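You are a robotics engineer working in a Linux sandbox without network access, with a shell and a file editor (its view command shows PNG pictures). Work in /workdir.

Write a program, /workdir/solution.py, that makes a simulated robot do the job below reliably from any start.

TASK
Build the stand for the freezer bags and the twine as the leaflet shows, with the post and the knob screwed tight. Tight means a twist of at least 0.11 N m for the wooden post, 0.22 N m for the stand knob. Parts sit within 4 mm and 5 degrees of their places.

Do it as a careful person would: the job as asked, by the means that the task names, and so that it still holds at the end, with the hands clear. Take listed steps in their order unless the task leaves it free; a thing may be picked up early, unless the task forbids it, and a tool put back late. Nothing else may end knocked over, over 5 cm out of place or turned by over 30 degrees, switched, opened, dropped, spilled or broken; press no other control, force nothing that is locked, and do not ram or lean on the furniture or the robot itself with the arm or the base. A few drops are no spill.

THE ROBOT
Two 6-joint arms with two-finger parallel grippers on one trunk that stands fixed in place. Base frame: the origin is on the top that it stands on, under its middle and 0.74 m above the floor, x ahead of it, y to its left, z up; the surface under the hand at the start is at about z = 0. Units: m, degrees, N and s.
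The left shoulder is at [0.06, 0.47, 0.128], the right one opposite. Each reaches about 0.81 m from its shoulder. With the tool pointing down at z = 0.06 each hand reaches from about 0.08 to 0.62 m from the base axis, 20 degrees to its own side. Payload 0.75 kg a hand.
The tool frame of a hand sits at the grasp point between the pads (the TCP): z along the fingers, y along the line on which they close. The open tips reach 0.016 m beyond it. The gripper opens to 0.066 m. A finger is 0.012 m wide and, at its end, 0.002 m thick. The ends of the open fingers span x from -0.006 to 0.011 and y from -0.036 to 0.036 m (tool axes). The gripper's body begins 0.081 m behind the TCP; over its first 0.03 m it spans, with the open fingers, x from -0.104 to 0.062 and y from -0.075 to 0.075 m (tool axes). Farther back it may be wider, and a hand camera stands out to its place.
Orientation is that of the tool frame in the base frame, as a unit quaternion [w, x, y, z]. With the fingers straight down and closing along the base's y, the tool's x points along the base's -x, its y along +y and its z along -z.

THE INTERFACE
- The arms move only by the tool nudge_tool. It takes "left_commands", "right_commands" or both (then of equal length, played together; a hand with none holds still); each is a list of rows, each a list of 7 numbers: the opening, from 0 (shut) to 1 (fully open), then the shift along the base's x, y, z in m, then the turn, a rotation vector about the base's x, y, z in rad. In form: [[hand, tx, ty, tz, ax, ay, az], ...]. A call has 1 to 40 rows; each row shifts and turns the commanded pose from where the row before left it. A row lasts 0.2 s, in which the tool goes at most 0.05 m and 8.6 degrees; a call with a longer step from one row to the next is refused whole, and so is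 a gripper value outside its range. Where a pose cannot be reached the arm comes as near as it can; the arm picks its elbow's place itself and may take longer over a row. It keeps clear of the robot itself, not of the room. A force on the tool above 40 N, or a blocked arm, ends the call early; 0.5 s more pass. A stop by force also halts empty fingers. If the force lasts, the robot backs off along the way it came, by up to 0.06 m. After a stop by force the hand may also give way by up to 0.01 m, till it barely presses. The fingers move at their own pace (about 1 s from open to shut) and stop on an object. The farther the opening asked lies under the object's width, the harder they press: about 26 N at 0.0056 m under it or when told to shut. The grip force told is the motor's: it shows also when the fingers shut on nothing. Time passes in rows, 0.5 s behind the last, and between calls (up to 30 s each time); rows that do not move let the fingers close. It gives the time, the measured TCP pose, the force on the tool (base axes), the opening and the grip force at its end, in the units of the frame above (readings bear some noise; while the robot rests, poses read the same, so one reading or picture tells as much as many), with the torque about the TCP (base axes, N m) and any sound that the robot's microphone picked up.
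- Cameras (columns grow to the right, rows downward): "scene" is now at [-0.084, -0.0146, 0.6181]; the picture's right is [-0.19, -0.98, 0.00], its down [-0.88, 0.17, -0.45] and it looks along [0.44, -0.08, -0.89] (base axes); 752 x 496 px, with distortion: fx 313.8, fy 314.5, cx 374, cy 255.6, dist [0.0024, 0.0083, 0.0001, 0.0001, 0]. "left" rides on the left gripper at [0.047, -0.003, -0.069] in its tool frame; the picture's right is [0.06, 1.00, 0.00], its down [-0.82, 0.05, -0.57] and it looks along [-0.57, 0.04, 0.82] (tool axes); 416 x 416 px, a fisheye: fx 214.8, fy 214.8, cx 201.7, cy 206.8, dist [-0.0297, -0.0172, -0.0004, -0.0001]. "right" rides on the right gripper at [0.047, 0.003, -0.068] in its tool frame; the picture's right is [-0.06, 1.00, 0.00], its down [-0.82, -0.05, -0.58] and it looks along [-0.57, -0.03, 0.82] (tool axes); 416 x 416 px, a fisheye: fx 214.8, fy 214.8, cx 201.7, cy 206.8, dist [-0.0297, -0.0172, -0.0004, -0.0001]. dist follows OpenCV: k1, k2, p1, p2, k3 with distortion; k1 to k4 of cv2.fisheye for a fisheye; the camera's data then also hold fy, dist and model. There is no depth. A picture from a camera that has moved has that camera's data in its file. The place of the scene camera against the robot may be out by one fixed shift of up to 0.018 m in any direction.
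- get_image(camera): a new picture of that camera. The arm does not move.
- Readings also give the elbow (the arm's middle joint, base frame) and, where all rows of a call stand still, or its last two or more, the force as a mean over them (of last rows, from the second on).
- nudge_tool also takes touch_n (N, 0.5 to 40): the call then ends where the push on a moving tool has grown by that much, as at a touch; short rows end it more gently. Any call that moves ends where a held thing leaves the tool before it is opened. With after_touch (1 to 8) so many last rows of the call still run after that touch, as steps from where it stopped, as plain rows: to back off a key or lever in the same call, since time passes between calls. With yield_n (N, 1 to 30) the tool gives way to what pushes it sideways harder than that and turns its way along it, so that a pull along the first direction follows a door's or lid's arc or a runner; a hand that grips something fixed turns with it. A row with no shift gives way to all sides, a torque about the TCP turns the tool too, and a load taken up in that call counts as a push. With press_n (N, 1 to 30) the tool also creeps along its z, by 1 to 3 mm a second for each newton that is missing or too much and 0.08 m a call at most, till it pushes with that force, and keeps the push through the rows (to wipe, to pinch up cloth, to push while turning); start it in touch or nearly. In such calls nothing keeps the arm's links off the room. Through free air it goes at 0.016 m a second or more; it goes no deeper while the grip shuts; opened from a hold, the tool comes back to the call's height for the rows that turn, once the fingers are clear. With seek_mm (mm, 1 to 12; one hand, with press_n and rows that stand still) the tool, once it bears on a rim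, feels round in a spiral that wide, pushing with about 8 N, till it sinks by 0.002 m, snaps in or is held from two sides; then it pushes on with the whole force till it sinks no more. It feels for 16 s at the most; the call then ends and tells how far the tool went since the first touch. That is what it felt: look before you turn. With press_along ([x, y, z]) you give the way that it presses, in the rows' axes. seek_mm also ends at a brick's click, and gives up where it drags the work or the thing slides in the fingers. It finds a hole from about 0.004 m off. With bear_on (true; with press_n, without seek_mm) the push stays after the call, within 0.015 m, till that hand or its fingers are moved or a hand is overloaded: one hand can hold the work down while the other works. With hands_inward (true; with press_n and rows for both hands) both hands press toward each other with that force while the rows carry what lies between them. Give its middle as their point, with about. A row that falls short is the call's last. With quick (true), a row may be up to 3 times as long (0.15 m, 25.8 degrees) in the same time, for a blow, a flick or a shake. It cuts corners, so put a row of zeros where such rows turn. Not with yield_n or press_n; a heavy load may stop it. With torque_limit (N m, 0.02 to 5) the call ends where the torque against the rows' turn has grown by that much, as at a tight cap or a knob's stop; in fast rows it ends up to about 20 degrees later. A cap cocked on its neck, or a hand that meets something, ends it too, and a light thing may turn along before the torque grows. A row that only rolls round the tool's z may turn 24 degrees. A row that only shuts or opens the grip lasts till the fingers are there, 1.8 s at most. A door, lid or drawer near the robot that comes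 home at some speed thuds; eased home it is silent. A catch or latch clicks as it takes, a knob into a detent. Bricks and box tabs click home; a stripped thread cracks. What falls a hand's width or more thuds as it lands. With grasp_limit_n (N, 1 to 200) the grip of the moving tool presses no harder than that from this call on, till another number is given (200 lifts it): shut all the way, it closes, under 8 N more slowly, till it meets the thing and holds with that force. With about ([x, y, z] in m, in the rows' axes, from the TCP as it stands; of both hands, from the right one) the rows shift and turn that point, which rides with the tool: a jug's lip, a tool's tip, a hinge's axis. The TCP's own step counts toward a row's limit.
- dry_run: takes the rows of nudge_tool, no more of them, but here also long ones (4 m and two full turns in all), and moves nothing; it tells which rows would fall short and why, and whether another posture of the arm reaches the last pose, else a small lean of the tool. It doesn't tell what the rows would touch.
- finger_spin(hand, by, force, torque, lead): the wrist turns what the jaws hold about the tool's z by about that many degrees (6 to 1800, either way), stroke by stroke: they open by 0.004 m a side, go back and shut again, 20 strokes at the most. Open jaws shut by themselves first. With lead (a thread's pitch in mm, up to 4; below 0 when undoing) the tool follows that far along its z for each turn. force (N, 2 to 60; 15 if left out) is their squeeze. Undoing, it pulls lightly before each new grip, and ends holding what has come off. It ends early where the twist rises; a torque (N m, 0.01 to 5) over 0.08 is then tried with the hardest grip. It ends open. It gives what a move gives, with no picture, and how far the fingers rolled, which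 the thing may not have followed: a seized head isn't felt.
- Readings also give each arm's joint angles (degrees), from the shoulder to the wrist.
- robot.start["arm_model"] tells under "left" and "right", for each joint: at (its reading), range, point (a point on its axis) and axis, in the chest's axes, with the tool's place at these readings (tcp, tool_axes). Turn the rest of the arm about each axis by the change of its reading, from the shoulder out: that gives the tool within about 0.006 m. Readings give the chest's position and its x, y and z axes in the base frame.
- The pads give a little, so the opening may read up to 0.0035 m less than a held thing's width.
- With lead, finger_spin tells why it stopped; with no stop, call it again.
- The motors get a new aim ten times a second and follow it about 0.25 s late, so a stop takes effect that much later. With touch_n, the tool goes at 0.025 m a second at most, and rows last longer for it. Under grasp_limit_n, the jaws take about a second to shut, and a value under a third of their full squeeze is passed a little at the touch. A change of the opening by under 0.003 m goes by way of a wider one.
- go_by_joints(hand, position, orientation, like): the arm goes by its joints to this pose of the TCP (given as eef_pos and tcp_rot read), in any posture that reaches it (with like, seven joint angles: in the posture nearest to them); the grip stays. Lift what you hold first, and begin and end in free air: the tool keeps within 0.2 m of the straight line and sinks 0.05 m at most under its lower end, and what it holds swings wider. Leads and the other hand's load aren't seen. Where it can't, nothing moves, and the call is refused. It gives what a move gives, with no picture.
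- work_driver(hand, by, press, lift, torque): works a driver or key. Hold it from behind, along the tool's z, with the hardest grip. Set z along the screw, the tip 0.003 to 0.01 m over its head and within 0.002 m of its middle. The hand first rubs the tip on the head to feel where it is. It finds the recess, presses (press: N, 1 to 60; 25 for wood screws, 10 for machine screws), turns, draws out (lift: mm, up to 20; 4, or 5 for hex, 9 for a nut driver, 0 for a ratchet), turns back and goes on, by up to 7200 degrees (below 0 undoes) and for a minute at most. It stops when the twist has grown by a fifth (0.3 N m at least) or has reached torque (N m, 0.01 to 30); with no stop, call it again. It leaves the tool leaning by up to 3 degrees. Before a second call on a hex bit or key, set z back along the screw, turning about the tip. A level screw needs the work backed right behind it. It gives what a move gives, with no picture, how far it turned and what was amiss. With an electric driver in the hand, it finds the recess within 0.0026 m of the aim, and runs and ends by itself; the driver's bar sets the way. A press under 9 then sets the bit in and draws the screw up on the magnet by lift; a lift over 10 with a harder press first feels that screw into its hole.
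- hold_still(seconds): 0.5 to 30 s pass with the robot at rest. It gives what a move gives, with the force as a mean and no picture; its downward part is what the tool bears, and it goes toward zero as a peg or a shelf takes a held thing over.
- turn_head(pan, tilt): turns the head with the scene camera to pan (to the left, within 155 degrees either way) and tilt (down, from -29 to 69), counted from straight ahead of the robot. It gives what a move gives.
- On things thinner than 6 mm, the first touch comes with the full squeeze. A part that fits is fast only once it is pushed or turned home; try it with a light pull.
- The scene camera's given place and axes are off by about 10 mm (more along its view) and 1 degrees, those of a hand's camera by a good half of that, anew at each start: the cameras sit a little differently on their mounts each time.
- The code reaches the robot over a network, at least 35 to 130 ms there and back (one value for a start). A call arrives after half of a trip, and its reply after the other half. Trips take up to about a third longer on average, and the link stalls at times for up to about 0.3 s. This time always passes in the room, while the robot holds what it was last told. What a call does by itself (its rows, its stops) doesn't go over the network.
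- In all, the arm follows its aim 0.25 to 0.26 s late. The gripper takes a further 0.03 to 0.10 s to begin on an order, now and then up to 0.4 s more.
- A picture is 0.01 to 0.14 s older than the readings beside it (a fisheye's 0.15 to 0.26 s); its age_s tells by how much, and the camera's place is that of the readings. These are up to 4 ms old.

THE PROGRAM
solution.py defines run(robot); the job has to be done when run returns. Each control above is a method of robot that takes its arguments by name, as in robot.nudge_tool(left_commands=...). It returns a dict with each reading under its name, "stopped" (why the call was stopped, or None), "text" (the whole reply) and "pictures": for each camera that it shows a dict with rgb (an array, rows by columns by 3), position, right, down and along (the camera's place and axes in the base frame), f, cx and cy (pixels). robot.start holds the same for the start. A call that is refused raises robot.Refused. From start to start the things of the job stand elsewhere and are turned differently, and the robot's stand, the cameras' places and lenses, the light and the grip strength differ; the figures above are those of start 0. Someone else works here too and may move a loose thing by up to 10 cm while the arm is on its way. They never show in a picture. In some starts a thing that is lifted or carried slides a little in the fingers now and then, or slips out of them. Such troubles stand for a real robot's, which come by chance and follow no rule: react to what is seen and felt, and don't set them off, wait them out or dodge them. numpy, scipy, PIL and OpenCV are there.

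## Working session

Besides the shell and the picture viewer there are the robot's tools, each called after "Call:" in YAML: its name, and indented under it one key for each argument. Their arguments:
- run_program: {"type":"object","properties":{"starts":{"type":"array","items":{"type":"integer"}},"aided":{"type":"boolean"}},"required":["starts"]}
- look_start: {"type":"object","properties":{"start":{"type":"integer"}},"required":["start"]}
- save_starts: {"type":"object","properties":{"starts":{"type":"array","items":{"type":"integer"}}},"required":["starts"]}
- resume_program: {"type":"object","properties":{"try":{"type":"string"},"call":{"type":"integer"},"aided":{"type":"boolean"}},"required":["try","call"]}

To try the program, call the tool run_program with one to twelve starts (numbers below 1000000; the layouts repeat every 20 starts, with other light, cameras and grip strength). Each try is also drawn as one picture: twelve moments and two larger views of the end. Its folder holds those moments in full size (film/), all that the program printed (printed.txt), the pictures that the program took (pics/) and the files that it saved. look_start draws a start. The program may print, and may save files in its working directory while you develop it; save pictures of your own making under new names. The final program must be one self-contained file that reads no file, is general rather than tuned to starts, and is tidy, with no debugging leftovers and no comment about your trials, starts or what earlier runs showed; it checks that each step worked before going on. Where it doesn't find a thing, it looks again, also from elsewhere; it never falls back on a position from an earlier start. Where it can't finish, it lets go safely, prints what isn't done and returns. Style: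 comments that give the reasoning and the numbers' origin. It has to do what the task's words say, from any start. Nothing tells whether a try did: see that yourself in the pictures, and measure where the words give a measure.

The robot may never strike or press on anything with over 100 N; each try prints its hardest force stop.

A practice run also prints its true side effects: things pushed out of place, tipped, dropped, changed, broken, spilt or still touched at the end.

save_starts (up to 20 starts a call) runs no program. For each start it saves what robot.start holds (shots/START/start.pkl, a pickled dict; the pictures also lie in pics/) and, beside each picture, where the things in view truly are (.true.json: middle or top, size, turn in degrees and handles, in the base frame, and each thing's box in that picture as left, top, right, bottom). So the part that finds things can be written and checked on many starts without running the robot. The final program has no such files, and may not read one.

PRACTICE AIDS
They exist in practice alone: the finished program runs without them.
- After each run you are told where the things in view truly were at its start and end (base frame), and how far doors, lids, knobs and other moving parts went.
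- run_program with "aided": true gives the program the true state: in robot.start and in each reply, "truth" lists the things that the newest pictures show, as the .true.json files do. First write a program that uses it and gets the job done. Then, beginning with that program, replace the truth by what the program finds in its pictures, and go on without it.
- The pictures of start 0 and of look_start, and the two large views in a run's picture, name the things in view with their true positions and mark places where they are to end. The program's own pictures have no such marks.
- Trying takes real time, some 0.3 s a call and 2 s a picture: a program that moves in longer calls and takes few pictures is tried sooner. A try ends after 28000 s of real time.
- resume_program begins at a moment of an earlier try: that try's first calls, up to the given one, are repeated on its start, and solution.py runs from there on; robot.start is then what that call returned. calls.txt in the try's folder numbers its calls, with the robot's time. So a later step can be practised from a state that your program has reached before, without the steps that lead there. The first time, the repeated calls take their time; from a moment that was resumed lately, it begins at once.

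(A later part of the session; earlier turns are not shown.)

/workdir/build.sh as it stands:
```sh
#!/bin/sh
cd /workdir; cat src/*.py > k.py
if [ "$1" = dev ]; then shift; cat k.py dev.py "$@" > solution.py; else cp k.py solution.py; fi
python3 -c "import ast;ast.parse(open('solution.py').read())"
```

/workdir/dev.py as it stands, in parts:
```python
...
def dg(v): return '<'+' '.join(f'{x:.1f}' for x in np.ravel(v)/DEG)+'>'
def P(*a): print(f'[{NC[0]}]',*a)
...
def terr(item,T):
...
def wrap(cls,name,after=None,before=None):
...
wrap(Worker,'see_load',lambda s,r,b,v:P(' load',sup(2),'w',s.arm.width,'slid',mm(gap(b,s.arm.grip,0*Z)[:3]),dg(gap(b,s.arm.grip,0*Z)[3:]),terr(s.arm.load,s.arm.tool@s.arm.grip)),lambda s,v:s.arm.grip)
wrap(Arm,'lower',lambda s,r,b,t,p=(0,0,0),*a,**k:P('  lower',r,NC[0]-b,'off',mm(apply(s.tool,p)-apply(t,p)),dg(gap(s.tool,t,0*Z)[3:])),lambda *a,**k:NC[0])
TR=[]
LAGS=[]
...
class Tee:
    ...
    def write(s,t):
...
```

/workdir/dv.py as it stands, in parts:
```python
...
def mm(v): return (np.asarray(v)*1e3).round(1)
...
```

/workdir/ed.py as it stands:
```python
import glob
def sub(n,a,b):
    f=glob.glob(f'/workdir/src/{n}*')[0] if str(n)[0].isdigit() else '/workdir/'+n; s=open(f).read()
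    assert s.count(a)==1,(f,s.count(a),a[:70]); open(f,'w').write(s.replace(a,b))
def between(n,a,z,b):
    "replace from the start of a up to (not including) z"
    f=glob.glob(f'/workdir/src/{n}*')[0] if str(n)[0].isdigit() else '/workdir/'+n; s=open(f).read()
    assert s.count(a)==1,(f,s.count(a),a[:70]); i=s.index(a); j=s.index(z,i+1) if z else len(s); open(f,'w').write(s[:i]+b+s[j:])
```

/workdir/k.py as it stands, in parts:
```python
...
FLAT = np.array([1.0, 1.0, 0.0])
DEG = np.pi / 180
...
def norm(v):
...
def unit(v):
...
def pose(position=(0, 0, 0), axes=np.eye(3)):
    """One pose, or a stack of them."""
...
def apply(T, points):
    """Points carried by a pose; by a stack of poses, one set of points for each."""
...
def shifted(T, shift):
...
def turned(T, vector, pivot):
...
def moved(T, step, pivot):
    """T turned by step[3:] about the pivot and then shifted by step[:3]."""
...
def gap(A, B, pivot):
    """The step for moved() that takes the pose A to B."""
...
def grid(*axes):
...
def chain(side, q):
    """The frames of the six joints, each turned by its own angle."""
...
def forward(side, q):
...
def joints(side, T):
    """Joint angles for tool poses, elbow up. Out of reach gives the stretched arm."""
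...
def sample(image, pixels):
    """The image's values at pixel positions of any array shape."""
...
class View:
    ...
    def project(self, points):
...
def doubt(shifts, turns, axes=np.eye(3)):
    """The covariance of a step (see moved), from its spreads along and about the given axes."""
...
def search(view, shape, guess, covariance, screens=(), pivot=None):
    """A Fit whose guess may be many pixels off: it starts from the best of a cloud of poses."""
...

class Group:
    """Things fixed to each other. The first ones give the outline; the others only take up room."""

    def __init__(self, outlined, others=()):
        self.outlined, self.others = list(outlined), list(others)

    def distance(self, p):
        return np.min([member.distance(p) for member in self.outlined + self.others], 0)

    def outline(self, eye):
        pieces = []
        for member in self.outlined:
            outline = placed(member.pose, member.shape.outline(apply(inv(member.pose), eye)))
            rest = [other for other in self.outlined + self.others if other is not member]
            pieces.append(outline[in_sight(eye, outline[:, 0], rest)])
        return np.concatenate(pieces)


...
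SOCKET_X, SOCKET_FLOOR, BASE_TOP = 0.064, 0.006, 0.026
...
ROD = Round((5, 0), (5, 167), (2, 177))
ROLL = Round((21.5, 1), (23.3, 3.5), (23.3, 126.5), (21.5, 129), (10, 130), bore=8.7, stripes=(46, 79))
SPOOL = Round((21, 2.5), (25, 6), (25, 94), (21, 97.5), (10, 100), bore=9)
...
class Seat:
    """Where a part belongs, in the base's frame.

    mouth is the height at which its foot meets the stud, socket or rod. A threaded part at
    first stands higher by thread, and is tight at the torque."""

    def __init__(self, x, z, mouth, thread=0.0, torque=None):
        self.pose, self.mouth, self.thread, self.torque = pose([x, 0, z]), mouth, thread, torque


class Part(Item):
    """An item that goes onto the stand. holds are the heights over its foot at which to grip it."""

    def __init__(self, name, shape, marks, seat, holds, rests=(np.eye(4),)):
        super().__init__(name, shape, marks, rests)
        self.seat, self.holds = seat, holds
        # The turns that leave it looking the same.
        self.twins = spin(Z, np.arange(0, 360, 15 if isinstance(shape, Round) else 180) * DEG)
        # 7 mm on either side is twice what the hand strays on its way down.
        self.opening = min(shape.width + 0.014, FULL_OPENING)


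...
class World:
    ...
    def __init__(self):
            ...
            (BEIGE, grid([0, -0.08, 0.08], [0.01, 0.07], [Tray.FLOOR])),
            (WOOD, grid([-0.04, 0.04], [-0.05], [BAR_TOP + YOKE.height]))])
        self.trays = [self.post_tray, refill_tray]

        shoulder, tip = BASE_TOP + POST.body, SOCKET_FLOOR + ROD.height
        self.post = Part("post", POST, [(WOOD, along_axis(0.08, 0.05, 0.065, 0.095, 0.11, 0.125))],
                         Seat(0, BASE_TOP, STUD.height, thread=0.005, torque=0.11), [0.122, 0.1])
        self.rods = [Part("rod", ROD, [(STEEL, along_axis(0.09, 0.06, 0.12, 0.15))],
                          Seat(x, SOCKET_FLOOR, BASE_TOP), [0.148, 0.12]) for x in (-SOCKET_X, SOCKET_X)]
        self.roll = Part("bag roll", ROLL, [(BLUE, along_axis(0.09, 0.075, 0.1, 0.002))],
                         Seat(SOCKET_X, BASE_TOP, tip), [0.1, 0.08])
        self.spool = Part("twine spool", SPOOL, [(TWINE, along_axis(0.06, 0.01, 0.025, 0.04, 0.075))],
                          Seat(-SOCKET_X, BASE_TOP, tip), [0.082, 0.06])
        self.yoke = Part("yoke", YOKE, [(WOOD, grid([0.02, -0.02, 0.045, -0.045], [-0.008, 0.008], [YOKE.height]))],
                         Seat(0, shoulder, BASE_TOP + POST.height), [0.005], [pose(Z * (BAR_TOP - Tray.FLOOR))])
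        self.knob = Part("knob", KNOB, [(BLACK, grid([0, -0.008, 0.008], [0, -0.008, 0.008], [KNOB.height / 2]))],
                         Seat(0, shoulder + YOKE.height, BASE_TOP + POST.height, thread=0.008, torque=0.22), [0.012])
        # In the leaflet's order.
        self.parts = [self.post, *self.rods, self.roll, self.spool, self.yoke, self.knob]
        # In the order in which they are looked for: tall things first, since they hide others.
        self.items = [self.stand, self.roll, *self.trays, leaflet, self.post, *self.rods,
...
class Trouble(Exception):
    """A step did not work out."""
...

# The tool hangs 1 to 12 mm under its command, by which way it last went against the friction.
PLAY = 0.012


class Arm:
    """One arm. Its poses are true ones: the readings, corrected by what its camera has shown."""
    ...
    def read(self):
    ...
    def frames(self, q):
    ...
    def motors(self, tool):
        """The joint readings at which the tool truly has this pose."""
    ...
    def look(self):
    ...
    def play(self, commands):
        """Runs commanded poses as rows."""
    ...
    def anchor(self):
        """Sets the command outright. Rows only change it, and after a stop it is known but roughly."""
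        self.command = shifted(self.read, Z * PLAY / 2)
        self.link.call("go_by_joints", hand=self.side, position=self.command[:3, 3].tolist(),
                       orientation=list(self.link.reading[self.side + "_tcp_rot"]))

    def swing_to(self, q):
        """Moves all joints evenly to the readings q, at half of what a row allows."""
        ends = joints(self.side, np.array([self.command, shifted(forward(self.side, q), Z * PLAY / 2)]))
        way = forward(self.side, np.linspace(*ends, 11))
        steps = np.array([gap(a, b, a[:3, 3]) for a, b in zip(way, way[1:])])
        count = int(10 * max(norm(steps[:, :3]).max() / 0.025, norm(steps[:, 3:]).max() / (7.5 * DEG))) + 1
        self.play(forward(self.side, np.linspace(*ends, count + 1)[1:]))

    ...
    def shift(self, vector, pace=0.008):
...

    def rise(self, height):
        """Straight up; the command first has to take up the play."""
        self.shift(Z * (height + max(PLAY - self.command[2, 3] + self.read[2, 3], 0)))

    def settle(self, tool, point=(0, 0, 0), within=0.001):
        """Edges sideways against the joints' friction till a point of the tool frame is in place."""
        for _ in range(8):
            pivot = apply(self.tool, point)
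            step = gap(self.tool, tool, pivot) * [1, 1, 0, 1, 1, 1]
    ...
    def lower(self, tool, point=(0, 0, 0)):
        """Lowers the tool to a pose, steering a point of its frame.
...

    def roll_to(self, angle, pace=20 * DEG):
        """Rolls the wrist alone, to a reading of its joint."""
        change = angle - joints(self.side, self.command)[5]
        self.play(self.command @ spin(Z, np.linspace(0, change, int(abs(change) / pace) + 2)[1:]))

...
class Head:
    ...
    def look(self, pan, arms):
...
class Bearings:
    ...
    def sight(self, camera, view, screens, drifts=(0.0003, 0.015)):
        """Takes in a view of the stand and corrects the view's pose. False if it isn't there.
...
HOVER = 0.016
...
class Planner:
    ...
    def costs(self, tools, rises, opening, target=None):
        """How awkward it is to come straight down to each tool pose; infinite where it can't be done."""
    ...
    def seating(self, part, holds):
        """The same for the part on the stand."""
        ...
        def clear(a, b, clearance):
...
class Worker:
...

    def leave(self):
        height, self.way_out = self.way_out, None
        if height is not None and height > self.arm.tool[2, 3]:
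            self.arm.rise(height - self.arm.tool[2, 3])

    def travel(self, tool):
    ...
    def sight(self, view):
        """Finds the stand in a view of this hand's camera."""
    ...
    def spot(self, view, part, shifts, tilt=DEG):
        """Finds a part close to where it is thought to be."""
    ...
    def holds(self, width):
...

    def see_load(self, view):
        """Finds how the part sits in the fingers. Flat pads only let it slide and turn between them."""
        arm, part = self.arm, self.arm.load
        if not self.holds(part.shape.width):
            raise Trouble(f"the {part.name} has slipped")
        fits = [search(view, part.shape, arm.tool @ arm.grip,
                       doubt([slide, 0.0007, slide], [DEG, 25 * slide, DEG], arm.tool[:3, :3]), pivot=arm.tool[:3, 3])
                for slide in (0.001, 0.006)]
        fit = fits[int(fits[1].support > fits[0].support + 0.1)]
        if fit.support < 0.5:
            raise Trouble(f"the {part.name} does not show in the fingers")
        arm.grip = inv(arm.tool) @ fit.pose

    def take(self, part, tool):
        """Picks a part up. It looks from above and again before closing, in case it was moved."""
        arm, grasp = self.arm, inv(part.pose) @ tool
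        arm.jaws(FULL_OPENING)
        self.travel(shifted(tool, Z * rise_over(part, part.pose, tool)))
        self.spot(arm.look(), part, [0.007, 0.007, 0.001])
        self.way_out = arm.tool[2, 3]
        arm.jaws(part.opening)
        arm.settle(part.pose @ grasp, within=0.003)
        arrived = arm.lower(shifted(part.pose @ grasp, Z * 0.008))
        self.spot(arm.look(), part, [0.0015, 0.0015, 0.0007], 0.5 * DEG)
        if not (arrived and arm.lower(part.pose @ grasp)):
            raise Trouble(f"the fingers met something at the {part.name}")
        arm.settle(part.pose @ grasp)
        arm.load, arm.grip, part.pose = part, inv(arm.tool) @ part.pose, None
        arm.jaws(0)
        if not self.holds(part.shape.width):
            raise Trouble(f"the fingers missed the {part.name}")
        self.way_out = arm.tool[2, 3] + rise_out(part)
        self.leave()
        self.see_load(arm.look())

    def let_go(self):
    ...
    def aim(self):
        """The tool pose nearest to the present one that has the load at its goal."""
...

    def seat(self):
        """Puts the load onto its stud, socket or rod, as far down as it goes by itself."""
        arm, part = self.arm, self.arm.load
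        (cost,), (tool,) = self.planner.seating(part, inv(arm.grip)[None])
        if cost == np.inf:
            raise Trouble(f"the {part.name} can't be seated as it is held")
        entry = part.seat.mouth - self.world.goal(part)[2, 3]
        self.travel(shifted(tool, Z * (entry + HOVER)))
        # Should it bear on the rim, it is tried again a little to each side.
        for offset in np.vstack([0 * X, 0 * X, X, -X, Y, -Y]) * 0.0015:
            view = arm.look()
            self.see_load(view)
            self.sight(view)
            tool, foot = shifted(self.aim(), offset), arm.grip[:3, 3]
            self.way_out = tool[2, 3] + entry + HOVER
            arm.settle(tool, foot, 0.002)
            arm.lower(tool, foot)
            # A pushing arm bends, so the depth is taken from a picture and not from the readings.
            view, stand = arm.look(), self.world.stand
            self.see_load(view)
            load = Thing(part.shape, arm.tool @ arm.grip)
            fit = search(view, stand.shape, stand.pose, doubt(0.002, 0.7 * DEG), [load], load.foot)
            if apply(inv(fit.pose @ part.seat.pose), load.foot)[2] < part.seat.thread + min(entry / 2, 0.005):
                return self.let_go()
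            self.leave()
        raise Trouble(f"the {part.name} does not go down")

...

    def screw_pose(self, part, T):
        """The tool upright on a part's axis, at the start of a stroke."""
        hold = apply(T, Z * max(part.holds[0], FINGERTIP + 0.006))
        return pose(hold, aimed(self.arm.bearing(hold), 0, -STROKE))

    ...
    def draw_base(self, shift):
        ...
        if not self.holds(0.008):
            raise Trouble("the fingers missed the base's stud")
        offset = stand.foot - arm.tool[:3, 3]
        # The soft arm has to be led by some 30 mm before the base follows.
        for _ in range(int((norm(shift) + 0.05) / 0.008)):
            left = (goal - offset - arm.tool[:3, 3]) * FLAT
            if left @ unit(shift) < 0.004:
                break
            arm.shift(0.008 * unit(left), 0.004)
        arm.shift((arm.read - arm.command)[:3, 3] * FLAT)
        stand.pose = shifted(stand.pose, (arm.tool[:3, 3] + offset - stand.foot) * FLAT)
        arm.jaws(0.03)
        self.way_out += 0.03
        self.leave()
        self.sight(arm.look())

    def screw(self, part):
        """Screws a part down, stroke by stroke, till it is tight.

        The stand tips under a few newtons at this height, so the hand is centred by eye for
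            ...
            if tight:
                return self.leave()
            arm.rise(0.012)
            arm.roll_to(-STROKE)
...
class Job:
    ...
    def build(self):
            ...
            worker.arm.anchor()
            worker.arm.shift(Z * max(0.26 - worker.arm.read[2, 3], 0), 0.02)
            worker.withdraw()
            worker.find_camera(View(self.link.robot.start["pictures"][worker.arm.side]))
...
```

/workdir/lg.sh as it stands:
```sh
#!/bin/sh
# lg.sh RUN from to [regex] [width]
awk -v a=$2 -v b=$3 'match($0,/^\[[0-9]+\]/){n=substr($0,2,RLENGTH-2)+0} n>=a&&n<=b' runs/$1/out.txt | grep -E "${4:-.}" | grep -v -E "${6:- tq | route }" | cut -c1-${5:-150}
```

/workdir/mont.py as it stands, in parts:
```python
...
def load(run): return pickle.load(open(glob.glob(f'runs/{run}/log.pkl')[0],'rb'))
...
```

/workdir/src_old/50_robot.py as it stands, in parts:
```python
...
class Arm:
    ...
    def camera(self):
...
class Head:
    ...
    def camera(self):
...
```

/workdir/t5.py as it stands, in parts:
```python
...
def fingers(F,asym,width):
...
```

View /workdir/v/a.png

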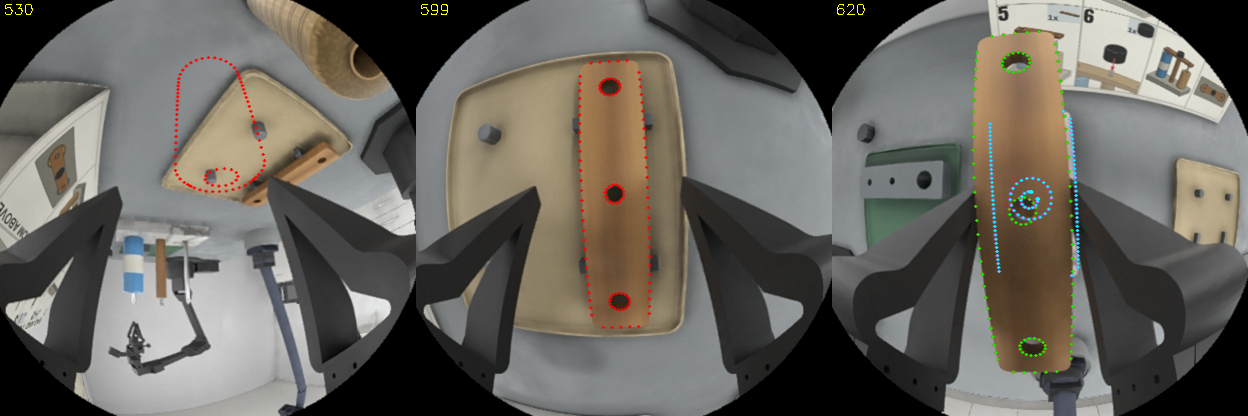

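```bash
cd /workdir && cat > e1.py <<'EOF'
from ed import *
between(50,'    def swing_to(','    def roll_to','''    def slack(self, q):
        """How far each joint's command has to lead for it to turn backward, and forward.

        As measured in slow moves: shoulder and elbow are lifted against a friction that grows
        with the hand's overhang, and come down almost by themselves."""
        places = self.frames(q)[:, :3, 3]
        overhangs = norm((places[4:].mean(0) - places[1:3]) * FLAT)
        return -np.r_[0.1, [3.5, 2.9] * overhangs, 0.1, 0.15, 0.1] * DEG, np.r_[0.1, -0.15, -0.1, 0.1, 0.15, 0.1] * DEG

    def drive(self, q, pace):
        """Takes all joints' commands evenly to q, by at most pace (m) and 7.5 degrees a row."""
        ends = joints(self.side, self.command), q
        way = forward(self.side, np.linspace(*ends, 11))
        steps = np.array([gap(a, b, a[:3, 3]) for a, b in zip(way, way[1:])])
        count = int(10 * max(norm(steps[:, :3]).max() / pace, norm(steps[:, 3:]).max() / (7.5 * DEG))) + 1
        self.play(forward(self.side, np.linspace(*ends, count + 1)[1:]))

    def swing_to(self, q):
        """A long move through free air, to the joint readings q."""
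        self.drive(q + np.where(q < self.angles, *self.slack(q)), 0.025)

    def creep(self, step, pivot):
        """A short move (see moved). A joint that has to turn about gets its whole lead at once."""
        q, goal = self.angles, self.motors(moved(self.tool, step, pivot))
        lead, (backward, onward) = joints(self.side, self.command) - q, self.slack(q)
        self.drive(goal + np.where(goal < q, np.minimum(lead, backward), np.maximum(lead, onward)), 0.007)

    def relax(self):
        """Takes off whatever the tool pushes with."""
        self.drive(self.angles + np.mean(self.slack(self.angles), 0), 0.007)

    def settle(self, tool, point=(0, 0, 0), within=0.001):
        """Edges sideways till a point of the tool frame is in line with where it has to go."""
        for _ in range(8):
            pivot = apply(self.tool, point)
            step = gap(self.tool, tool, pivot) * [1, 1, 0, 1, 1, 1]
            if norm(step[:3]) < within and norm(step[3:]) < 0.4 * DEG + 4 * within:
                break
            self.creep(0.8 * step, pivot)

    def glide(self, tool, point=(0, 0, 0)):
        """Goes straight up or down to a pose, steering a point of the tool frame.

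        The force reading is mostly friction; that something holds the tool up shows in its
        falling behind by 6 mm (about 6 N). Then the push is taken off, and the result is False."""
        way = np.sign(apply(tool, point)[2] - apply(self.tool, point)[2])
        gone = behind = 0
        while behind < 0.006:
            pivot = apply(self.tool, point)
            step = gap(self.tool, tool, pivot)
            left = way * step[2]
            if left < 0.001:
                return True
            # Short strides at the start, and at the end of a way down.
            stride = min(np.clip(gone / 2 if way > 0 else min(gone, left / 2), 0.003, 0.012), max(left, 0.002))
            self.creep(np.r_[0.7 * step[:2], way * stride, 0.7 * step[3:]], pivot)
            went = way * (apply(self.tool, point)[2] - pivot[2])
            gone, behind = gone + went, 0 if went > 0.5 * stride else behind + stride - went
        self.relax()
        return False

''')
sub(50,'''# The tool hangs 1 to 12 mm under its command, by which way it last went against the friction.
PLAY = 0.012


''','')
sub(50,'self.command = shifted(self.read, Z * PLAY / 2)','self.command = shifted(self.read, Z * 0.006)  # the tool hangs about that far under it')
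sub(80,'''            worker.arm.shift(Z * max(0.26 - worker.arm.read[2, 3], 0), 0.02)
''','''            worker.way_out = 0.26
''')
sub(70,'self.arm.rise(height - self.arm.tool[2, 3])','self.rise(height - self.arm.tool[2, 3])')
sub(70,'    def leave(self):','''    def rise(self, height):
        """Straight up. A load is steered by its foot, which would jam in the rack otherwise."""
        arm = self.arm
        tool, point = shifted(arm.tool, Z * height), arm.grip[:3, 3] if arm.load else 0 * Z
        if not any(arm.glide(tool, point) for _ in range(3)):
            raise Trouble(f"the {arm.side} hand is caught")

    def leave(self):''')
s=open('src/70_skills.py').read().replace('arm.lower(','arm.glide(').replace('arm.rise(0.012)','self.rise(0.012)'); open('src/70_skills.py','w').write(s)
sub(70,'''            arm.shift(0.008 * unit(left), 0.004)
        arm.shift((arm.read - arm.command)[:3, 3] * FLAT)
''','''            arm.play([shifted(arm.command, share * unit(left)) for share in (0.004, 0.008)])
        arm.relax()
''')
sub(30,'class Group:','''class Upper:
    """The outline of a shape above a height."""

    def __init__(self, shape, height):
        self.shape, self.height = shape, height

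    def outline(self, eye):
        whole = self.shape.outline(eye)
        return whole[whole[:, 0, 2] > self.height]


class Group:''')
sub(30,'ROLL = Round','''# A rod is a mirror. Seen along its length it melts into the ground, and only its point shows surely.
ROD_POINT = Upper(ROD, 0.15)
ROLL = Round''')
between(70,'    def see_load(','    def take(','''    def see_load(self, view):
        """Finds how the part sits in the fingers. Flat pads only let it slide and turn between them."""
        arm, part = self.arm, self.arm.load
        if not self.holds(part.shape.width):
            raise Trouble(f"the {part.name} has slipped")
        T, fits = arm.tool @ arm.grip, []
        for slide in (0.001, 0.008):
            shape, covariance = part.shape, doubt([slide, 0.0007, slide], [DEG, 20 * slide, DEG], arm.tool[:3, :3])
            if shape is ROD:
                shape, covariance = ROD_POINT, doubt([0.0005, 0.0005, slide], 0, T[:3, :3])
            fits.append(search(view, shape, T, covariance, pivot=arm.tool[:3, 3]))
        fit = fits[int(fits[1].support > fits[0].support + 0.15)]
        if fit.support < 0.45:
            raise Trouble(f"the {part.name} does not show in the fingers")
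        arm.grip = inv(arm.tool) @ fit.pose

    def see_foot(self, view):
        """Finds how a rod leans in the fingers, from what its foot hides of the socket under it."""
        arm = self.arm
        disc = grid(*[np.arange(-0.014, 0.0141, 0.0008)] * 2, [BASE_TOP - SOCKET_FLOOR])
        socket, disc = norm(disc[:, :2]) < 0.008, apply(self.world.goal(arm.load), disc)
        blue = sample(view.rgb, view.project(disc))[:, 2]
        # Brass and bore have about 20 % of the marble's blue, the rod 60 %.
        bare = np.clip((0.4 - blue[socket] / np.percentile(blue[~socket], 70)) / 0.15, -1, 1)
        tilts = grid(np.arange(-1.5, 1.6, 0.15), np.arange(-8, 8.1, 0.15), [0]) * DEG
        grips = pose(axes=Rotation.from_rotvec(tilts).as_matrix()) @ arm.grip
        # In each rod's own frame: how near each ray comes to the axis, above the foot.
        points, eye = apply(inv(arm.tool @ grips), disc[socket]), apply(inv(arm.tool @ grips), [view.eye])
        rays = points - eye
        nearest = -np.sum(eye * rays * FLAT, -1) / norm(rays * FLAT) ** 2
        passes = norm((eye + rays * np.minimum(nearest, -eye[..., 2] / rays[..., 2])[..., None]) * FLAT)
        merit = np.mean(bare * np.clip((passes - ROD.radius) / 0.0005, -1, 1), 1)
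        arm.grip = grips[np.argmax(merit - norm(tilts / DEG * [0.03, 0.01, 0]))]

''')
between(70,'    def seat(self):','    def screw_pose','''    def approach(self):
        """Brings the load near its seat, to where it meets nothing even if it has slid on the way.

        That is higher up for a seat down on the marble. For the others it is beside the stand,
        where the load does not hide that from the camera."""
        arm, part = self.arm, self.arm.load
        (cost,), (tool,) = self.planner.seating(part, inv(arm.grip)[None])
        if cost == np.inf:
            raise Trouble(f"the {part.name} can't be seated as it is held")
        aside = [0.03 * Z] if part.seat.mouth < 0.1 else np.outer([-0.06, 0.06], self.world.stand.pose[:3, 1])
        tools = shifted(tool, aside + Z * (part.seat.entry + HOVER))
        self.travel(tools[self.planner.costs(tools, 0.01, arm.width).argmin()])
        view = arm.look()
        self.see_load(view)
        self.sight(view)

    def line_up(self):
        """Holds the load over its seat, and looks again until that changes nothing."""
        arm, part = self.arm, self.arm.load
        for _ in range(5):
            tool, foot = shifted(self.aim(), Z * (part.seat.entry + HOVER)), arm.grip[:3, 3]
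            arm.glide(shifted(arm.tool, Z * max(gap(arm.tool, tool, apply(arm.tool, foot))[2], 0)))
            arm.settle(tool, foot, 0.002)
            arm.glide(tool, foot)
            view = arm.look()
            self.see_load(view)
            if part.seat.mouth < 0.1:
                self.sight(view)
            if part.shape is ROD:
                self.see_foot(view)
            if norm(gap(tool, self.aim(), apply(tool, foot))[:2]) < 0.0015:
                break

    def seat(self):
        """Puts the load onto its stud, socket or rod, as far down as it goes by itself."""
        arm, part = self.arm, self.arm.load
        self.approach()
        # Should it bear on the rim, it is tried again a little to each side.
        for offset in np.vstack([0 * X, 0 * X, X, -X, Y, -Y]) * 0.0015:
            self.line_up()
            tool, foot = shifted(self.aim(), offset), arm.grip[:3, 3]
            self.way_out = arm.tool[2, 3]
            arm.glide(shifted(tool, Z * (part.seat.entry + 0.003)), foot)
            arm.settle(tool, foot, 0.0007)
            arm.glide(tool, foot)
            # The part may have stayed behind and slid in the fingers.
            self.see_load(arm.look())
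            if (arm.tool @ arm.grip - self.world.goal(part))[2, 3] < min(part.seat.entry / 2, 0.006):
                return self.let_go()
            self.leave()
        raise Trouble(f"the {part.name} does not go down")

    def inspect(self, part):
        """Looks at a part on the stand, and tells how far it is from its seat, in the base's frame."""
        view = self.arm.look()
        self.sight(view)
        part.pose = self.world.goal(part)
        self.spot(view, part, [part.seat.play, part.seat.play, 0.002], 0.3 * DEG)
        middle = Z * part.shape.height / 2
        return apply(inv(self.world.stand.pose @ part.seat.pose) @ part.pose, middle) - middle

''')
between(40,'    mouth is the height','\n\nclass Part','''    mouth is the height at which its foot meets the stud, socket or rod, and play about how far
    it may end off that one's middle. A threaded part at first stands higher by thread, and is
    tight at the torque."""

    def __init__(self, x, z, mouth, play=0.0007, thread=0.0, torque=None):
        self.pose, self.mouth, self.play, self.thread, self.torque = pose([x, 0, z]), mouth, play, thread, torque

    @property
    def entry(self):
        """How far the part goes down from the mouth without being turned."""
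        return self.mouth - self.pose[2, 3] - self.thread
''')
sub(40,'Seat(SOCKET_X, BASE_TOP, tip)','Seat(SOCKET_X, BASE_TOP, tip, play=0.002)')
sub(40,'Seat(-SOCKET_X, BASE_TOP, tip)','Seat(-SOCKET_X, BASE_TOP, tip, play=0.002)')
sub(40,'[0.148, 0.12]','[0.125, 0.145]')
between('dev.py',"wrap(Arm,'lower',lambda",'HELD=','''TR=[]; LAGS=[]
def _nd(s,r,b,step,pivot):
    d=gap(b,s.tool,pivot); TR.append(f"{abs(step[2])*1e3:.0f}/{d[2]*np.sign(step[2]+1e-9)*1e3:.0f}/{norm(step[:2]/(.7 if step[2] else .8)-d[:2])*1e3:.1f}")
    LAGS.append(dict(n=NC[0],side=s.side,q=s.angles,cmd=joints(s.side,s.command),step=step,did=d,F=s.link.reading[s.side+'_force'],load=s.load and s.load.name))
wrap(Arm,'creep',_nd,lambda s,*a,**k:s.tool)
def _lw(s,r,b,*a):
    if TR and (s.load or not r): P('  glide',r,' '.join(TR[-10:]),'F',s.link.reading[s.side+'_force'][2])
wrap(Arm,'glide',_lw,lambda *a,**k:TR.clear())
wrap(Worker,'see_foot',lambda s,r,b,v:P(' foot',dg(gap(b,s.arm.grip,0*Z)[3:]),terr(s.arm.load,s.arm.tool@s.arm.grip)),lambda s,v:s.arm.grip)
''')
EOF
python3 e1.py && ./build.sh dev && grep -n 'PLAY\|\.shift(\|\.nudge(\|\.rise(' k.py
```

```text
1246:            self.rise(height - self.arm.tool[2, 3])
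1496:            self.rise(0.012)
```

Call:
run_program:
  starts: [0,2,3,7]
  aided: true

```text
start 0: the program ran to its end; ended at 774 s after 682 calls; force stops 0; side effects: none; picture: runs/026_start0/film.png
truly, at the start (base frame, m): marble base middle [0.208, -0.012, 0.02], turned -177.0 degrees; pointed rod middle [0.341, 0.272, 0.093], turned -80.0 degrees; pointed rod middle [0.351, 0.219, 0.093], turned -80.0 degrees; freezer bag roll middle [0.209, -0.163, 0.065], turned -21.0 degrees; twine spool middle [0.383, -0.13, 0.05], turned -17.0 degrees; wooden yoke middle [0.273, -0.363, 0.021], turned -96.0 degrees; wooden post middle [0.362, 0.16, 0.085], turned 100.0 degrees; stand knob middle [0.438, -0.03, 0.012], turned 102.0 degrees; post tray middle [0.312, 0.208, 0.017], turned -80.0 degrees; bag stand leaflet middle [0.591, -0.084, 0.133], turned -91.0 degrees; refill tray middle [0.322, -0.368, 0.01], turned -96.0 degrees
truly, at the end (base frame, m): marble base middle [0.208, -0.012, 0.02], turned -177.0 degrees; pointed rod middle [0.272, -0.009, 0.095], turned -139.0 degrees; pointed rod middle [0.144, -0.015, 0.095], turned -121.0 degrees; freezer bag roll middle [0.144, -0.013, 0.091], turned -33.0 degrees; twine spool middle [0.269, -0.009, 0.076], turned 42.0 degrees; wooden yoke middle [0.208, -0.012, 0.171], turned -177.0 degrees; wooden post middle [0.208, -0.012, 0.107], turned -16.0 degrees; stand knob middle [0.438, -0.03, 0.012], turned 102.0 degrees; bag stand leaflet middle [0.591, -0.084, 0.133], turned -91.0 degrees; post tray middle [0.312, 0.208, 0.017], turned -80.0 degrees; refill tray middle [0.322, -0.368, 0.01], turned -96.0 degrees
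[498] Trying again, since the twine spool is not where it was
[651] Trying again, since the knob is not where it was
[658] Trying again, since the knob is not where it was
[682] Given up, since the fingers met something at the knob

start 2: the program ran to its end; ended at 653 s after 550 calls; force stops 0; side effects: bs twine is still touched; picture: runs/026_start2/film.png
truly, at the start (base frame, m): marble base middle [0.189, -0.057, 0.02], turned 39.0 degrees; pointed rod middle [0.461, 0.344, 0.093], turned -99.0 degrees; pointed rod middle [0.453, 0.29, 0.093], turned -99.0 degrees; freezer bag roll middle [0.509, -0.337, 0.065], turned -100.0 degrees; twine spool middle [0.457, -0.165, 0.05], turned -24.0 degrees; wooden yoke middle [0.305, -0.295, 0.021], turned -90.0 degrees; wooden post middle [0.443, 0.231, 0.085], turned 81.0 degrees; stand knob middle [0.477, 0.087, 0.012], turned -170.0 degrees; refill tray middle [0.355, -0.295, 0.01], turned -90.0 degrees; post tray middle [0.413, 0.293, 0.017], turned -99.0 degrees; bag stand leaflet middle [0.644, 0.006, 0.133], turned -88.0 degrees
truly, at the end (base frame, m): marble base middle [0.179, -0.05, 0.02], turned 27.0 degrees; pointed rod middle [0.236, -0.021, 0.095], turned -161.0 degrees; pointed rod middle [0.122, -0.079, 0.095], turned -179.0 degrees; freezer bag roll middle [0.238, -0.022, 0.091], turned -59.0 degrees; twine spool middle [0.15, -0.13, 0.247], turned 3.0 degrees; wooden yoke middle [0.305, -0.295, 0.021], turned -90.0 degrees; wooden post middle [0.179, -0.05, 0.107], turned -57.0 degrees; stand knob middle [0.477, 0.087, 0.012], turned -170.0 degrees; post tray middle [0.413, 0.293, 0.017], turned -99.0 degrees; refill tray middle [0.355, -0.295, 0.01], turned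 -90.0 degrees
[536] Trying again, since the base is not where it was
[543] Trying again, since the base is not where it was
[550] Given up, since the base is not where it was

start 3: the program ran to its end; ended at 651 s after 524 calls; force stops 0; side effects: bs twine is still touched; picture: runs/026_start3/film.png
truly, at the start (base frame, m): marble base middle [0.267, 0.013, 0.02], turned -67.0 degrees; pointed rod middle [0.338, 0.4, 0.093], turned -76.0 degrees; pointed rod middle [0.352, 0.347, 0.093], turned -76.0 degrees; freezer bag roll middle [0.418, -0.075, 0.065], turned -156.0 degrees; twine spool middle [0.109, -0.29, 0.05], turned -11.0 degrees; wooden yoke middle [0.284, -0.284, 0.021], turned -93.0 degrees; wooden post middle [0.366, 0.289, 0.085], turned 104.0 degrees; stand knob middle [0.425, 0.104, 0.012], turned 61.0 degrees; post tray middle [0.314, 0.334, 0.017], turned -76.0 degrees; bag stand leaflet middle [0.575, 0.018, 0.133], turned -89.0 degrees; refill tray middle [0.334, -0.286, 0.01], turned -93.0 degrees
truly, at the end (base frame, m): marble base middle [0.261, 0.014, 0.02], turned -71.0 degrees; pointed rod middle [0.24, 0.075, 0.095], turned -132.0 degrees; pointed rod middle [0.281, -0.046, 0.095], turned -162.0 degrees; freezer bag roll middle [0.239, 0.073, 0.091], turned -166.0 degrees; twine spool middle [0.223, -0.065, 0.247], turned -142.0 degrees; wooden yoke middle [0.284, -0.284, 0.021], turned -93.0 degrees; wooden post middle [0.261, 0.014, 0.107], turned -30.0 degrees; stand knob middle [0.425, 0.104, 0.012], turned 61.0 degrees; post tray middle [0.314, 0.334, 0.017], turned -76.0 degrees; refill tray middle [0.334, -0.286, 0.01], turned -93.0 degrees; bag stand leaflet middle [0.575, 0.018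, 0.133], turned -89.0 degrees
[421] Trying again, since the left hand is caught
[509] Trying again, since the base is not where it was
[517] Trying again, since the base is not where it was
[524] Given up, since the base is not where it was

start 7: the program ran to its end; ended at 696 s after 609 calls; force stops 0; side effects: bs yoke is still touched; picture: runs/026_start7/film.png
truly, at the start (base frame, m): marble base middle [0.277, 0.049, 0.02], turned -174.0 degrees; pointed rod middle [0.295, 0.313, 0.093], turned -90.0 degrees; pointed rod middle [0.295, 0.259, 0.093], turned -90.0 degrees; freezer bag roll middle [0.234, -0.074, 0.065], turned 22.0 degrees; twine spool middle [0.392, -0.375, 0.05], turned 43.0 degrees; wooden yoke middle [0.198, -0.273, 0.021], turned -91.0 degrees; wooden post middle [0.295, 0.199, 0.085], turned 90.0 degrees; stand knob middle [0.389, 0.364, 0.012], turned -20.0 degrees; post tray middle [0.255, 0.255, 0.017], turned -90.0 degrees; bag stand leaflet middle [0.531, -0.101, 0.133], turned -89.0 degrees; refill tray middle [0.248, -0.273, 0.01], turned -91.0 degrees
truly, at the end (base frame, m): marble base middle [0.275, 0.055, 0.02], turned -177.0 degrees; pointed rod middle [0.338, 0.059, 0.095], turned -102.0 degrees; pointed rod middle [0.211, 0.052, 0.095], turned -72.0 degrees; freezer bag roll middle [0.339, 0.06, 0.091], turned 66.0 degrees; twine spool middle [0.212, 0.054, 0.076], turned -15.0 degrees; wooden yoke middle [0.277, -0.002, 0.209], turned 3.0 degrees; wooden post middle [0.275, 0.055, 0.107], turned 107.0 degrees; stand knob middle [0.389, 0.364, 0.012], turned -20.0 degrees; bag stand leaflet middle [0.531, -0.101, 0.133], turned -89.0 degrees; post tray middle [0.255, 0.255,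 0.017], turned -90.0 degrees; refill tray middle [0.248, -0.273, 0.01], turned -91.0 degrees
[595] Trying again, since the base is not where it was
[602] Trying again, since the base is not where it was
[609] Given up, since the base is not where it was
```

```bash
cd /workdir && grep SLIDE runs/026_*/out.txt | cut -c10-100; ./lg.sh 026_start3 408 421 . 130; ./lg.sh 026_start0 645 682 'spot|glide|surv' 130; grep -h -m1 'sight.*False' runs/026_start[237]/out.txt | cut -c1-50; python3 show.py 026_start0 0.9 3 651 665 026_start2 536 026_start3 509 026_start7 595 026_start0 617
```

```text
start0/out.txt:[86]  SLIDE post (-3.6 5.9 0.4) tilt 5 1 w 0.0226 rows 3
start0/out.txt:[606]  SLIDE yoke (-7.8 -7.7 -1.5) tilt 0 1 w 0.0353 rows 3
start2/out.txt:[82]  SLIDE post (1.8 8.7 -1.0) tilt 0 1 w 0.0229 rows 3
start2/out.txt:[291]  SLIDE rod (2.1 7.2 -0.3) tilt 1 13 w 0.0091 rows 3
start3/out.txt:[69]  SLIDE post (0.9 0.0 6.2) tilt 0 1 w 0.0233 rows 3
start3/out.txt:[426]  SLIDE bag roll (3.2 5.4 -0.5) tilt 32 1 w 0.0466 rows 3
[416]   glide False 3/3/0.6 3/2/1.0 3/2/1.3 3/2/1.2 4/3/0.8 6/6/0.7 9/13/0.5 9/3/1.0 5/-1/2.5 F -1.0
[418]   glide False 3/-3/3.7 F -0.6
[421]   glide False 3/-2/3.2 3/-1/1.7 F -1.9
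Trying again, since the left hand is caught
[647] survey base:6 tray:11 tray:10 knob:192
[651]   FAILED spot 0.99:92/0.17:5
[655] survey base:6 tray:11 tray:10 knob:193
[658]   FAILED spot 1.00:93/0.16:4
[665] survey base:6 tray:11 tray:10 knob:10
[669]  spot knob 0.92:41 moved (3.3 0.2 -0.1) <-0.1 -0.7> err(1.9 10.0 -0.1) tilt0 z0.0
[677]  spot knob 0.84:37 moved (0.5 0.2 0.4) <-0.0 -0.8> err(2.4 10.2 0.4) tilt0 z0.0
[682]   glide False 3/3/1.8 2/-0/0.6 2/-0/0.0 2/0/0.4 F 0.2
[536]  sight right False 0.51:28 moved (0.0 0.0) e
[509]  sight right False 0.50:28 moved (0.0 0.0) e
[595]  sight right False 0.42:28 moved (0.0 0.0) eTraceback (most recent call last):
  File "/workdir/show.py", line 8, in <module>
    l=[l for l in log if l['tag']=='c'+a][0]; im=big(l['pic']['rgb'],s)
      ~~~~~~~~~~~~~~~~~~~~~~~~~~~~~~~~~~~^^^
IndexError: list index out of range
```

```bash
cd /workdir && sed -i "s/l=\[l for l in log if l\['tag'\]=='c'+a\]\[0\]/l=min(log,key=lambda l:abs(int(l['tag'][1:])-int(a))); a=l['tag'][1:]/" show.py; python3 show.py 026_start0 0.9 3 crop=168,0,584,416 647 crop= 651 026_start2 536 026_start3 509 026_start7 595 026_start0 612
```

```text
(no output)
```

View /workdir/v/a.png

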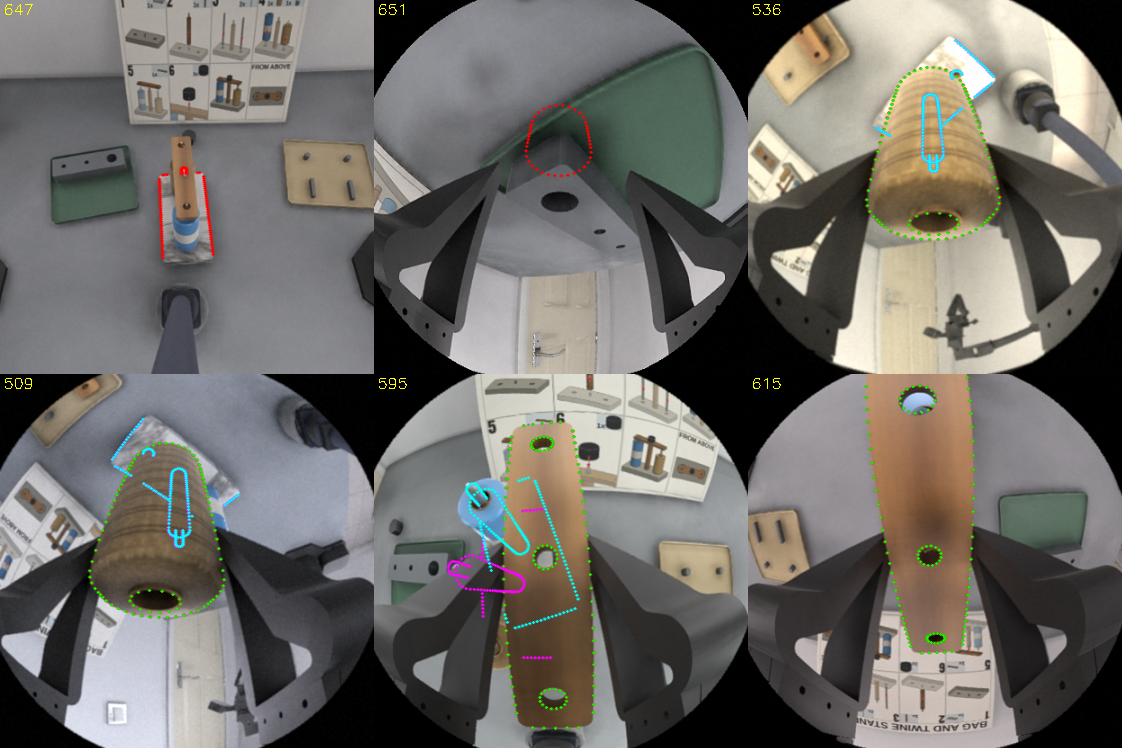

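```bash
cd /workdir && cat > t13.py <<'EOF'
from dv import *
L=pickle.load(open(f'runs/{sys.argv[1]}/lags.pkl','rb')); last=0
f=lambda v:' '.join(f'{x:.1f}' for x in v)
for l in L:
    if not int(sys.argv[2])<=l['n']<=int(sys.argv[3]): continue
    if l['n']>last+1: print('--',l['side'],l['load'],dg(l['q']).round())
    print(l['n'],'want',f(l['step'][:3]*1e3),'did',f(l['did'][:3]*1e3),'lead',f((l['cmd']-l['q'])[:5]/DEG),'dq',f((l['q']-lq)[:5]/DEG) if l['n']==last+1 else '','F',l['F']); last=l['n']; lq=l['q']
EOF
python3 t13.py 026_start0 678 682; python3 t13.py 026_start3 413 421; cat > t15.py <<'EOF'
from dv import *
from collections import defaultdict
R=defaultdict(list)
for f in sorted(glob.glob('runs/%s_*/lags.pkl'%sys.argv[1])):
    L=pickle.load(open(f,'rb'))
    for a,l in zip(L,L[1:]):
        if l['n']!=a['n']+1: continue
        fr=np.array(chain(l['side'],l['q']))[:,:3,3]; r=norm((fr[4:].mean(0)-fr[1:3])*FLAT)
        for j in (1,2):
            d=(l['q']-a['q'])[j]/DEG
            if abs(d)>.25: R[l['load'],j,d>0].append((l['cmd']-l['q'])[j]/DEG/r[j-1])
for ld in (None,'post','rod','bag roll','twine spool','yoke','knob'):
    print(ld,' | '.join(f"j{j}{'-+'[s]} {np.median(R[ld,j,s]):.2f}±{np.std(R[ld,j,s]):.2f} ({len(R[ld,j,s])})" for j in (1,2) for s in (0,1) if R[ld,j,s]))
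EOF
python3 t15.py 026
```

```text
-- right None [ 49.  42.  69.   1.  54. -12.]
678 want 1.5 0.8 -3.0 did 0.5 0.3 -3.0 lead -0.2 -0.1 -0.1 0.4 -0.4 dq  F [-1.2, -0.7, 9.5]
679 want 1.1 0.6 -2.0 did 1.1 0.5 0.2 lead -0.2 0.1 -0.0 0.5 -0.7 dq -0.1 0.0 -0.0 0.1 -0.3 F [-2.6, -2.2, 13.3]
680 want 0.3 0.3 -2.1 did 0.5 0.4 0.1 lead -0.2 0.3 0.0 0.3 -0.8 dq -0.1 0.0 0.0 0.3 -0.2 F [-4.1, -3.7, 10.7]
681 want 0.0 -0.0 -2.1 did 0.1 0.4 -0.0 lead 0.1 0.5 -0.1 -0.1 -0.7 dq 0.0 -0.1 0.1 -0.1 -0.3 F [-1.3, -1.1, 7.7]
-- left bag roll [-57.  41.  53.  -2.  52.   6.]
413 want -0.1 -0.5 9.0 did 0.2 -1.1 13.5 lead 0.1 -2.6 -1.0 0.0 0.2 dq  F [2.0, -3.4, -4.0]
414 want -0.2 0.3 8.5 did 0.4 1.0 3.2 lead -0.1 -0.9 -0.4 -0.0 -0.3 dq -0.0 0.8 -2.4 0.3 2.4 F [-5.5, 9.1, -2.5]
415 want -0.5 -0.5 5.4 did -2.7 1.0 -0.6 lead -0.0 -2.7 0.2 -0.1 -0.5 dq -0.1 0.1 -0.3 -0.1 0.8 F [3.2, -5.9, -2.5]
-- left bag roll [-57.  42.  50.  -2.  55.   6.]
417 want 1.4 -1.3 3.0 did -1.1 0.3 -3.3 lead 0.2 -2.7 0.2 -0.1 -0.8 dq  F [7.5, -10.1, -0.8]
-- left bag roll [-57.  42.  51.  -2.  54.   6.]
419 want 2.3 -2.1 3.0 did 1.3 -0.5 -1.8 lead 0.1 -2.5 -0.0 0.0 -0.5 dq  F [5.2, -8.4, -0.9]
420 want 1.4 -1.7 3.0 did 1.4 -0.9 -0.9 lead 0.1 -2.9 0.0 -0.1 -0.6 dq 0.1 -0.0 0.4 -0.1 -0.7 F [7.9, -10.9, -0.7]
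None j1- -3.68±0.45 (75) | j1+ -0.49±0.46 (175) | j2- -3.09±1.08 (262) | j2+ -0.17±0.82 (290)
post j1- -3.95±0.37 (24) | j1+ -0.83±0.21 (4) | j2- -3.31±0.69 (28) | j2+ -0.35±0.80 (40)
rod j1- -3.96±0.41 (58) | j1+ -0.67±0.28 (22) | j2- -3.19±0.62 (75) | j2+ -0.78±0.86 (92)
bag roll j1- -4.18±0.47 (32) | j1+ -0.78±0.34 (37) | j2- -3.07±1.15 (39) | j2+ -0.41±0.83 (73)
twine spool j1- -4.11±0.54 (27) | j1+ -0.81±0.27 (21) | j2- -3.06±0.75 (28) | j2+ -0.51±0.68 (35)
yoke j1- -4.41±0.55 (12) | j1+ -0.55±0.14 (2) | j2- -3.41±1.24 (13) | j2+ 0.34±0.70 (10)
knob 
```

```bash
cd /workdir && cat > t14.py <<'EOF'
from dv import *
F=[]
for f in sorted(glob.glob('runs/%s_*/lags.pkl'%sys.argv[1])):
    for l in pickle.load(open(f,'rb')):
        if l['step'][2]<0:
            F.append(l['F'][2])
            if l['F'][2]>float(sys.argv[2]): print(f[14:16],l['n'],l['load'],round(l['q'][2]/DEG),l['F'],mm(l['step'][2]),mm(l['did'][2]),'z',mm(forward(l['side'],l['q'])[2,3]))
print(len(F),np.percentile(F,[0,10,50,90,95,99]))
EOF
python3 t14.py 026 5.5;  ./lg.sh 026_start2 283 312 'glide|SLIDE|foot|load' 150
```

```text
0/ 626 yoke 63 [0.2, 1.0, 13.0] -2.0 0.0 z 172.7
0/ 627 yoke 63 [-0.2, -0.2, 10.0] -2.0 0.0 z 172.7
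0/ 628 yoke 63 [0.3, 1.9, 13.6] -2.0 -0.1 z 172.6
0/ 629 yoke 63 [1.9, 1.8, 16.7] -2.0 -0.1 z 172.5
0/ 678 None 69 [-1.2, -0.7, 9.5] -3.0 -3.0 z 13.3
0/ 679 None 69 [-2.6, -2.2, 13.3] -2.0 0.2 z 13.5
0/ 680 None 69 [-4.1, -3.7, 10.7] -2.1 0.1 z 13.5
0/ 681 None 69 [-1.3, -1.1, 7.7] -2.1 -0.0 z 13.5
2/ 101 post 70 [1.0, -0.4, 6.4] -2.1 -3.7 z 151.7
3/ 89 post 84 [-1.0, 0.5, 6.4] -2.0 -0.1 z 167.8
3/ 90 post 84 [-0.9, -0.1, 8.5] -2.0 -0.0 z 167.8
3/ 91 post 84 [-2.2, 1.8, 7.1] -2.0 0.0 z 167.8
3/ 92 post 84 [-0.3, 0.2, 12.0] -2.0 -0.1 z 167.7
3/ 102 post 86 [-1.9, 4.4, 10.1] -3.0 -3.6 z 158.7
3/ 103 post 86 [-3.2, 5.3, 14.1] -3.0 -0.0 z 158.7
3/ 104 post 86 [-4.0, 9.0, 15.2] -3.0 -0.1 z 158.6
3/ 105 post 86 [-3.1, 9.9, 17.8] -3.0 -0.4 z 158.2
3/ 458 bag roll 116 [-0.1, 2.1, 6.7] -2.6 -1.4 z 126.8
3/ 459 bag roll 116 [-0.6, 1.6, 6.0] -2.0 -0.3 z 126.5
7/ 470 bag roll 86 [-0.5, -0.3, 5.7] -3.0 -3.5 z 123.0
7/ 471 bag roll 86 [-0.6, -0.8, 11.7] -2.0 0.0 z 123.0
7/ 472 bag roll 86 [-0.5, 1.2, 11.2] -2.0 0.0 z 123.0
7/ 473 bag roll 86 [-0.6, 0.4, 14.2] -2.0 0.2 z 123.2
597 [-3.9    0.56   1.9    3.1    3.8   13.312]
[288]   glide True 3/3/2.0 3/2/1.3 3/2/2.0 3/3/0.9 5/6/1.5 8/7/2.0 11/11/1.1 12/13/0.8 12/12/1.1 2/4/0.8 F -4.8
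[290]  load 0.89:17/0.89:17 w 0.0091 slid (-0.0 0.2 -0.0) <0.0 0.0 -0.0> err(-6.7 1.9 -1.3) tilt1 z0.066
[291]  SLIDE rod (2.1 7.2 -0.3) tilt 1 13 w 0.0091 rows 3
[294]  load 0.79:16/0.79:16 w 0.0091 slid (-0.1 -0.2 -0.4) <-0.0 -0.0 0.0> err(-4.7 2.5 -1.1) tilt1 z0.07
[301]   glide True 3/3/0.6 3/3/0.8 6/10/0.7 2/3/1.8 F -0.3
[303]  load 0.78:16/0.78:16 w 0.0091 slid (-0.0 -0.1 -0.0) <-0.0 0.0 0.0> err(-4.6 2.6 -0.8) tilt0 z0.043
[303]  foot <-0.0 0.1 0.0> err(-5.2 2.6 -1.9) tilt0 z0.043
[306]   glide True 3/7/2.1 3/2/1.6 2/5/2.9 F -0.9
```

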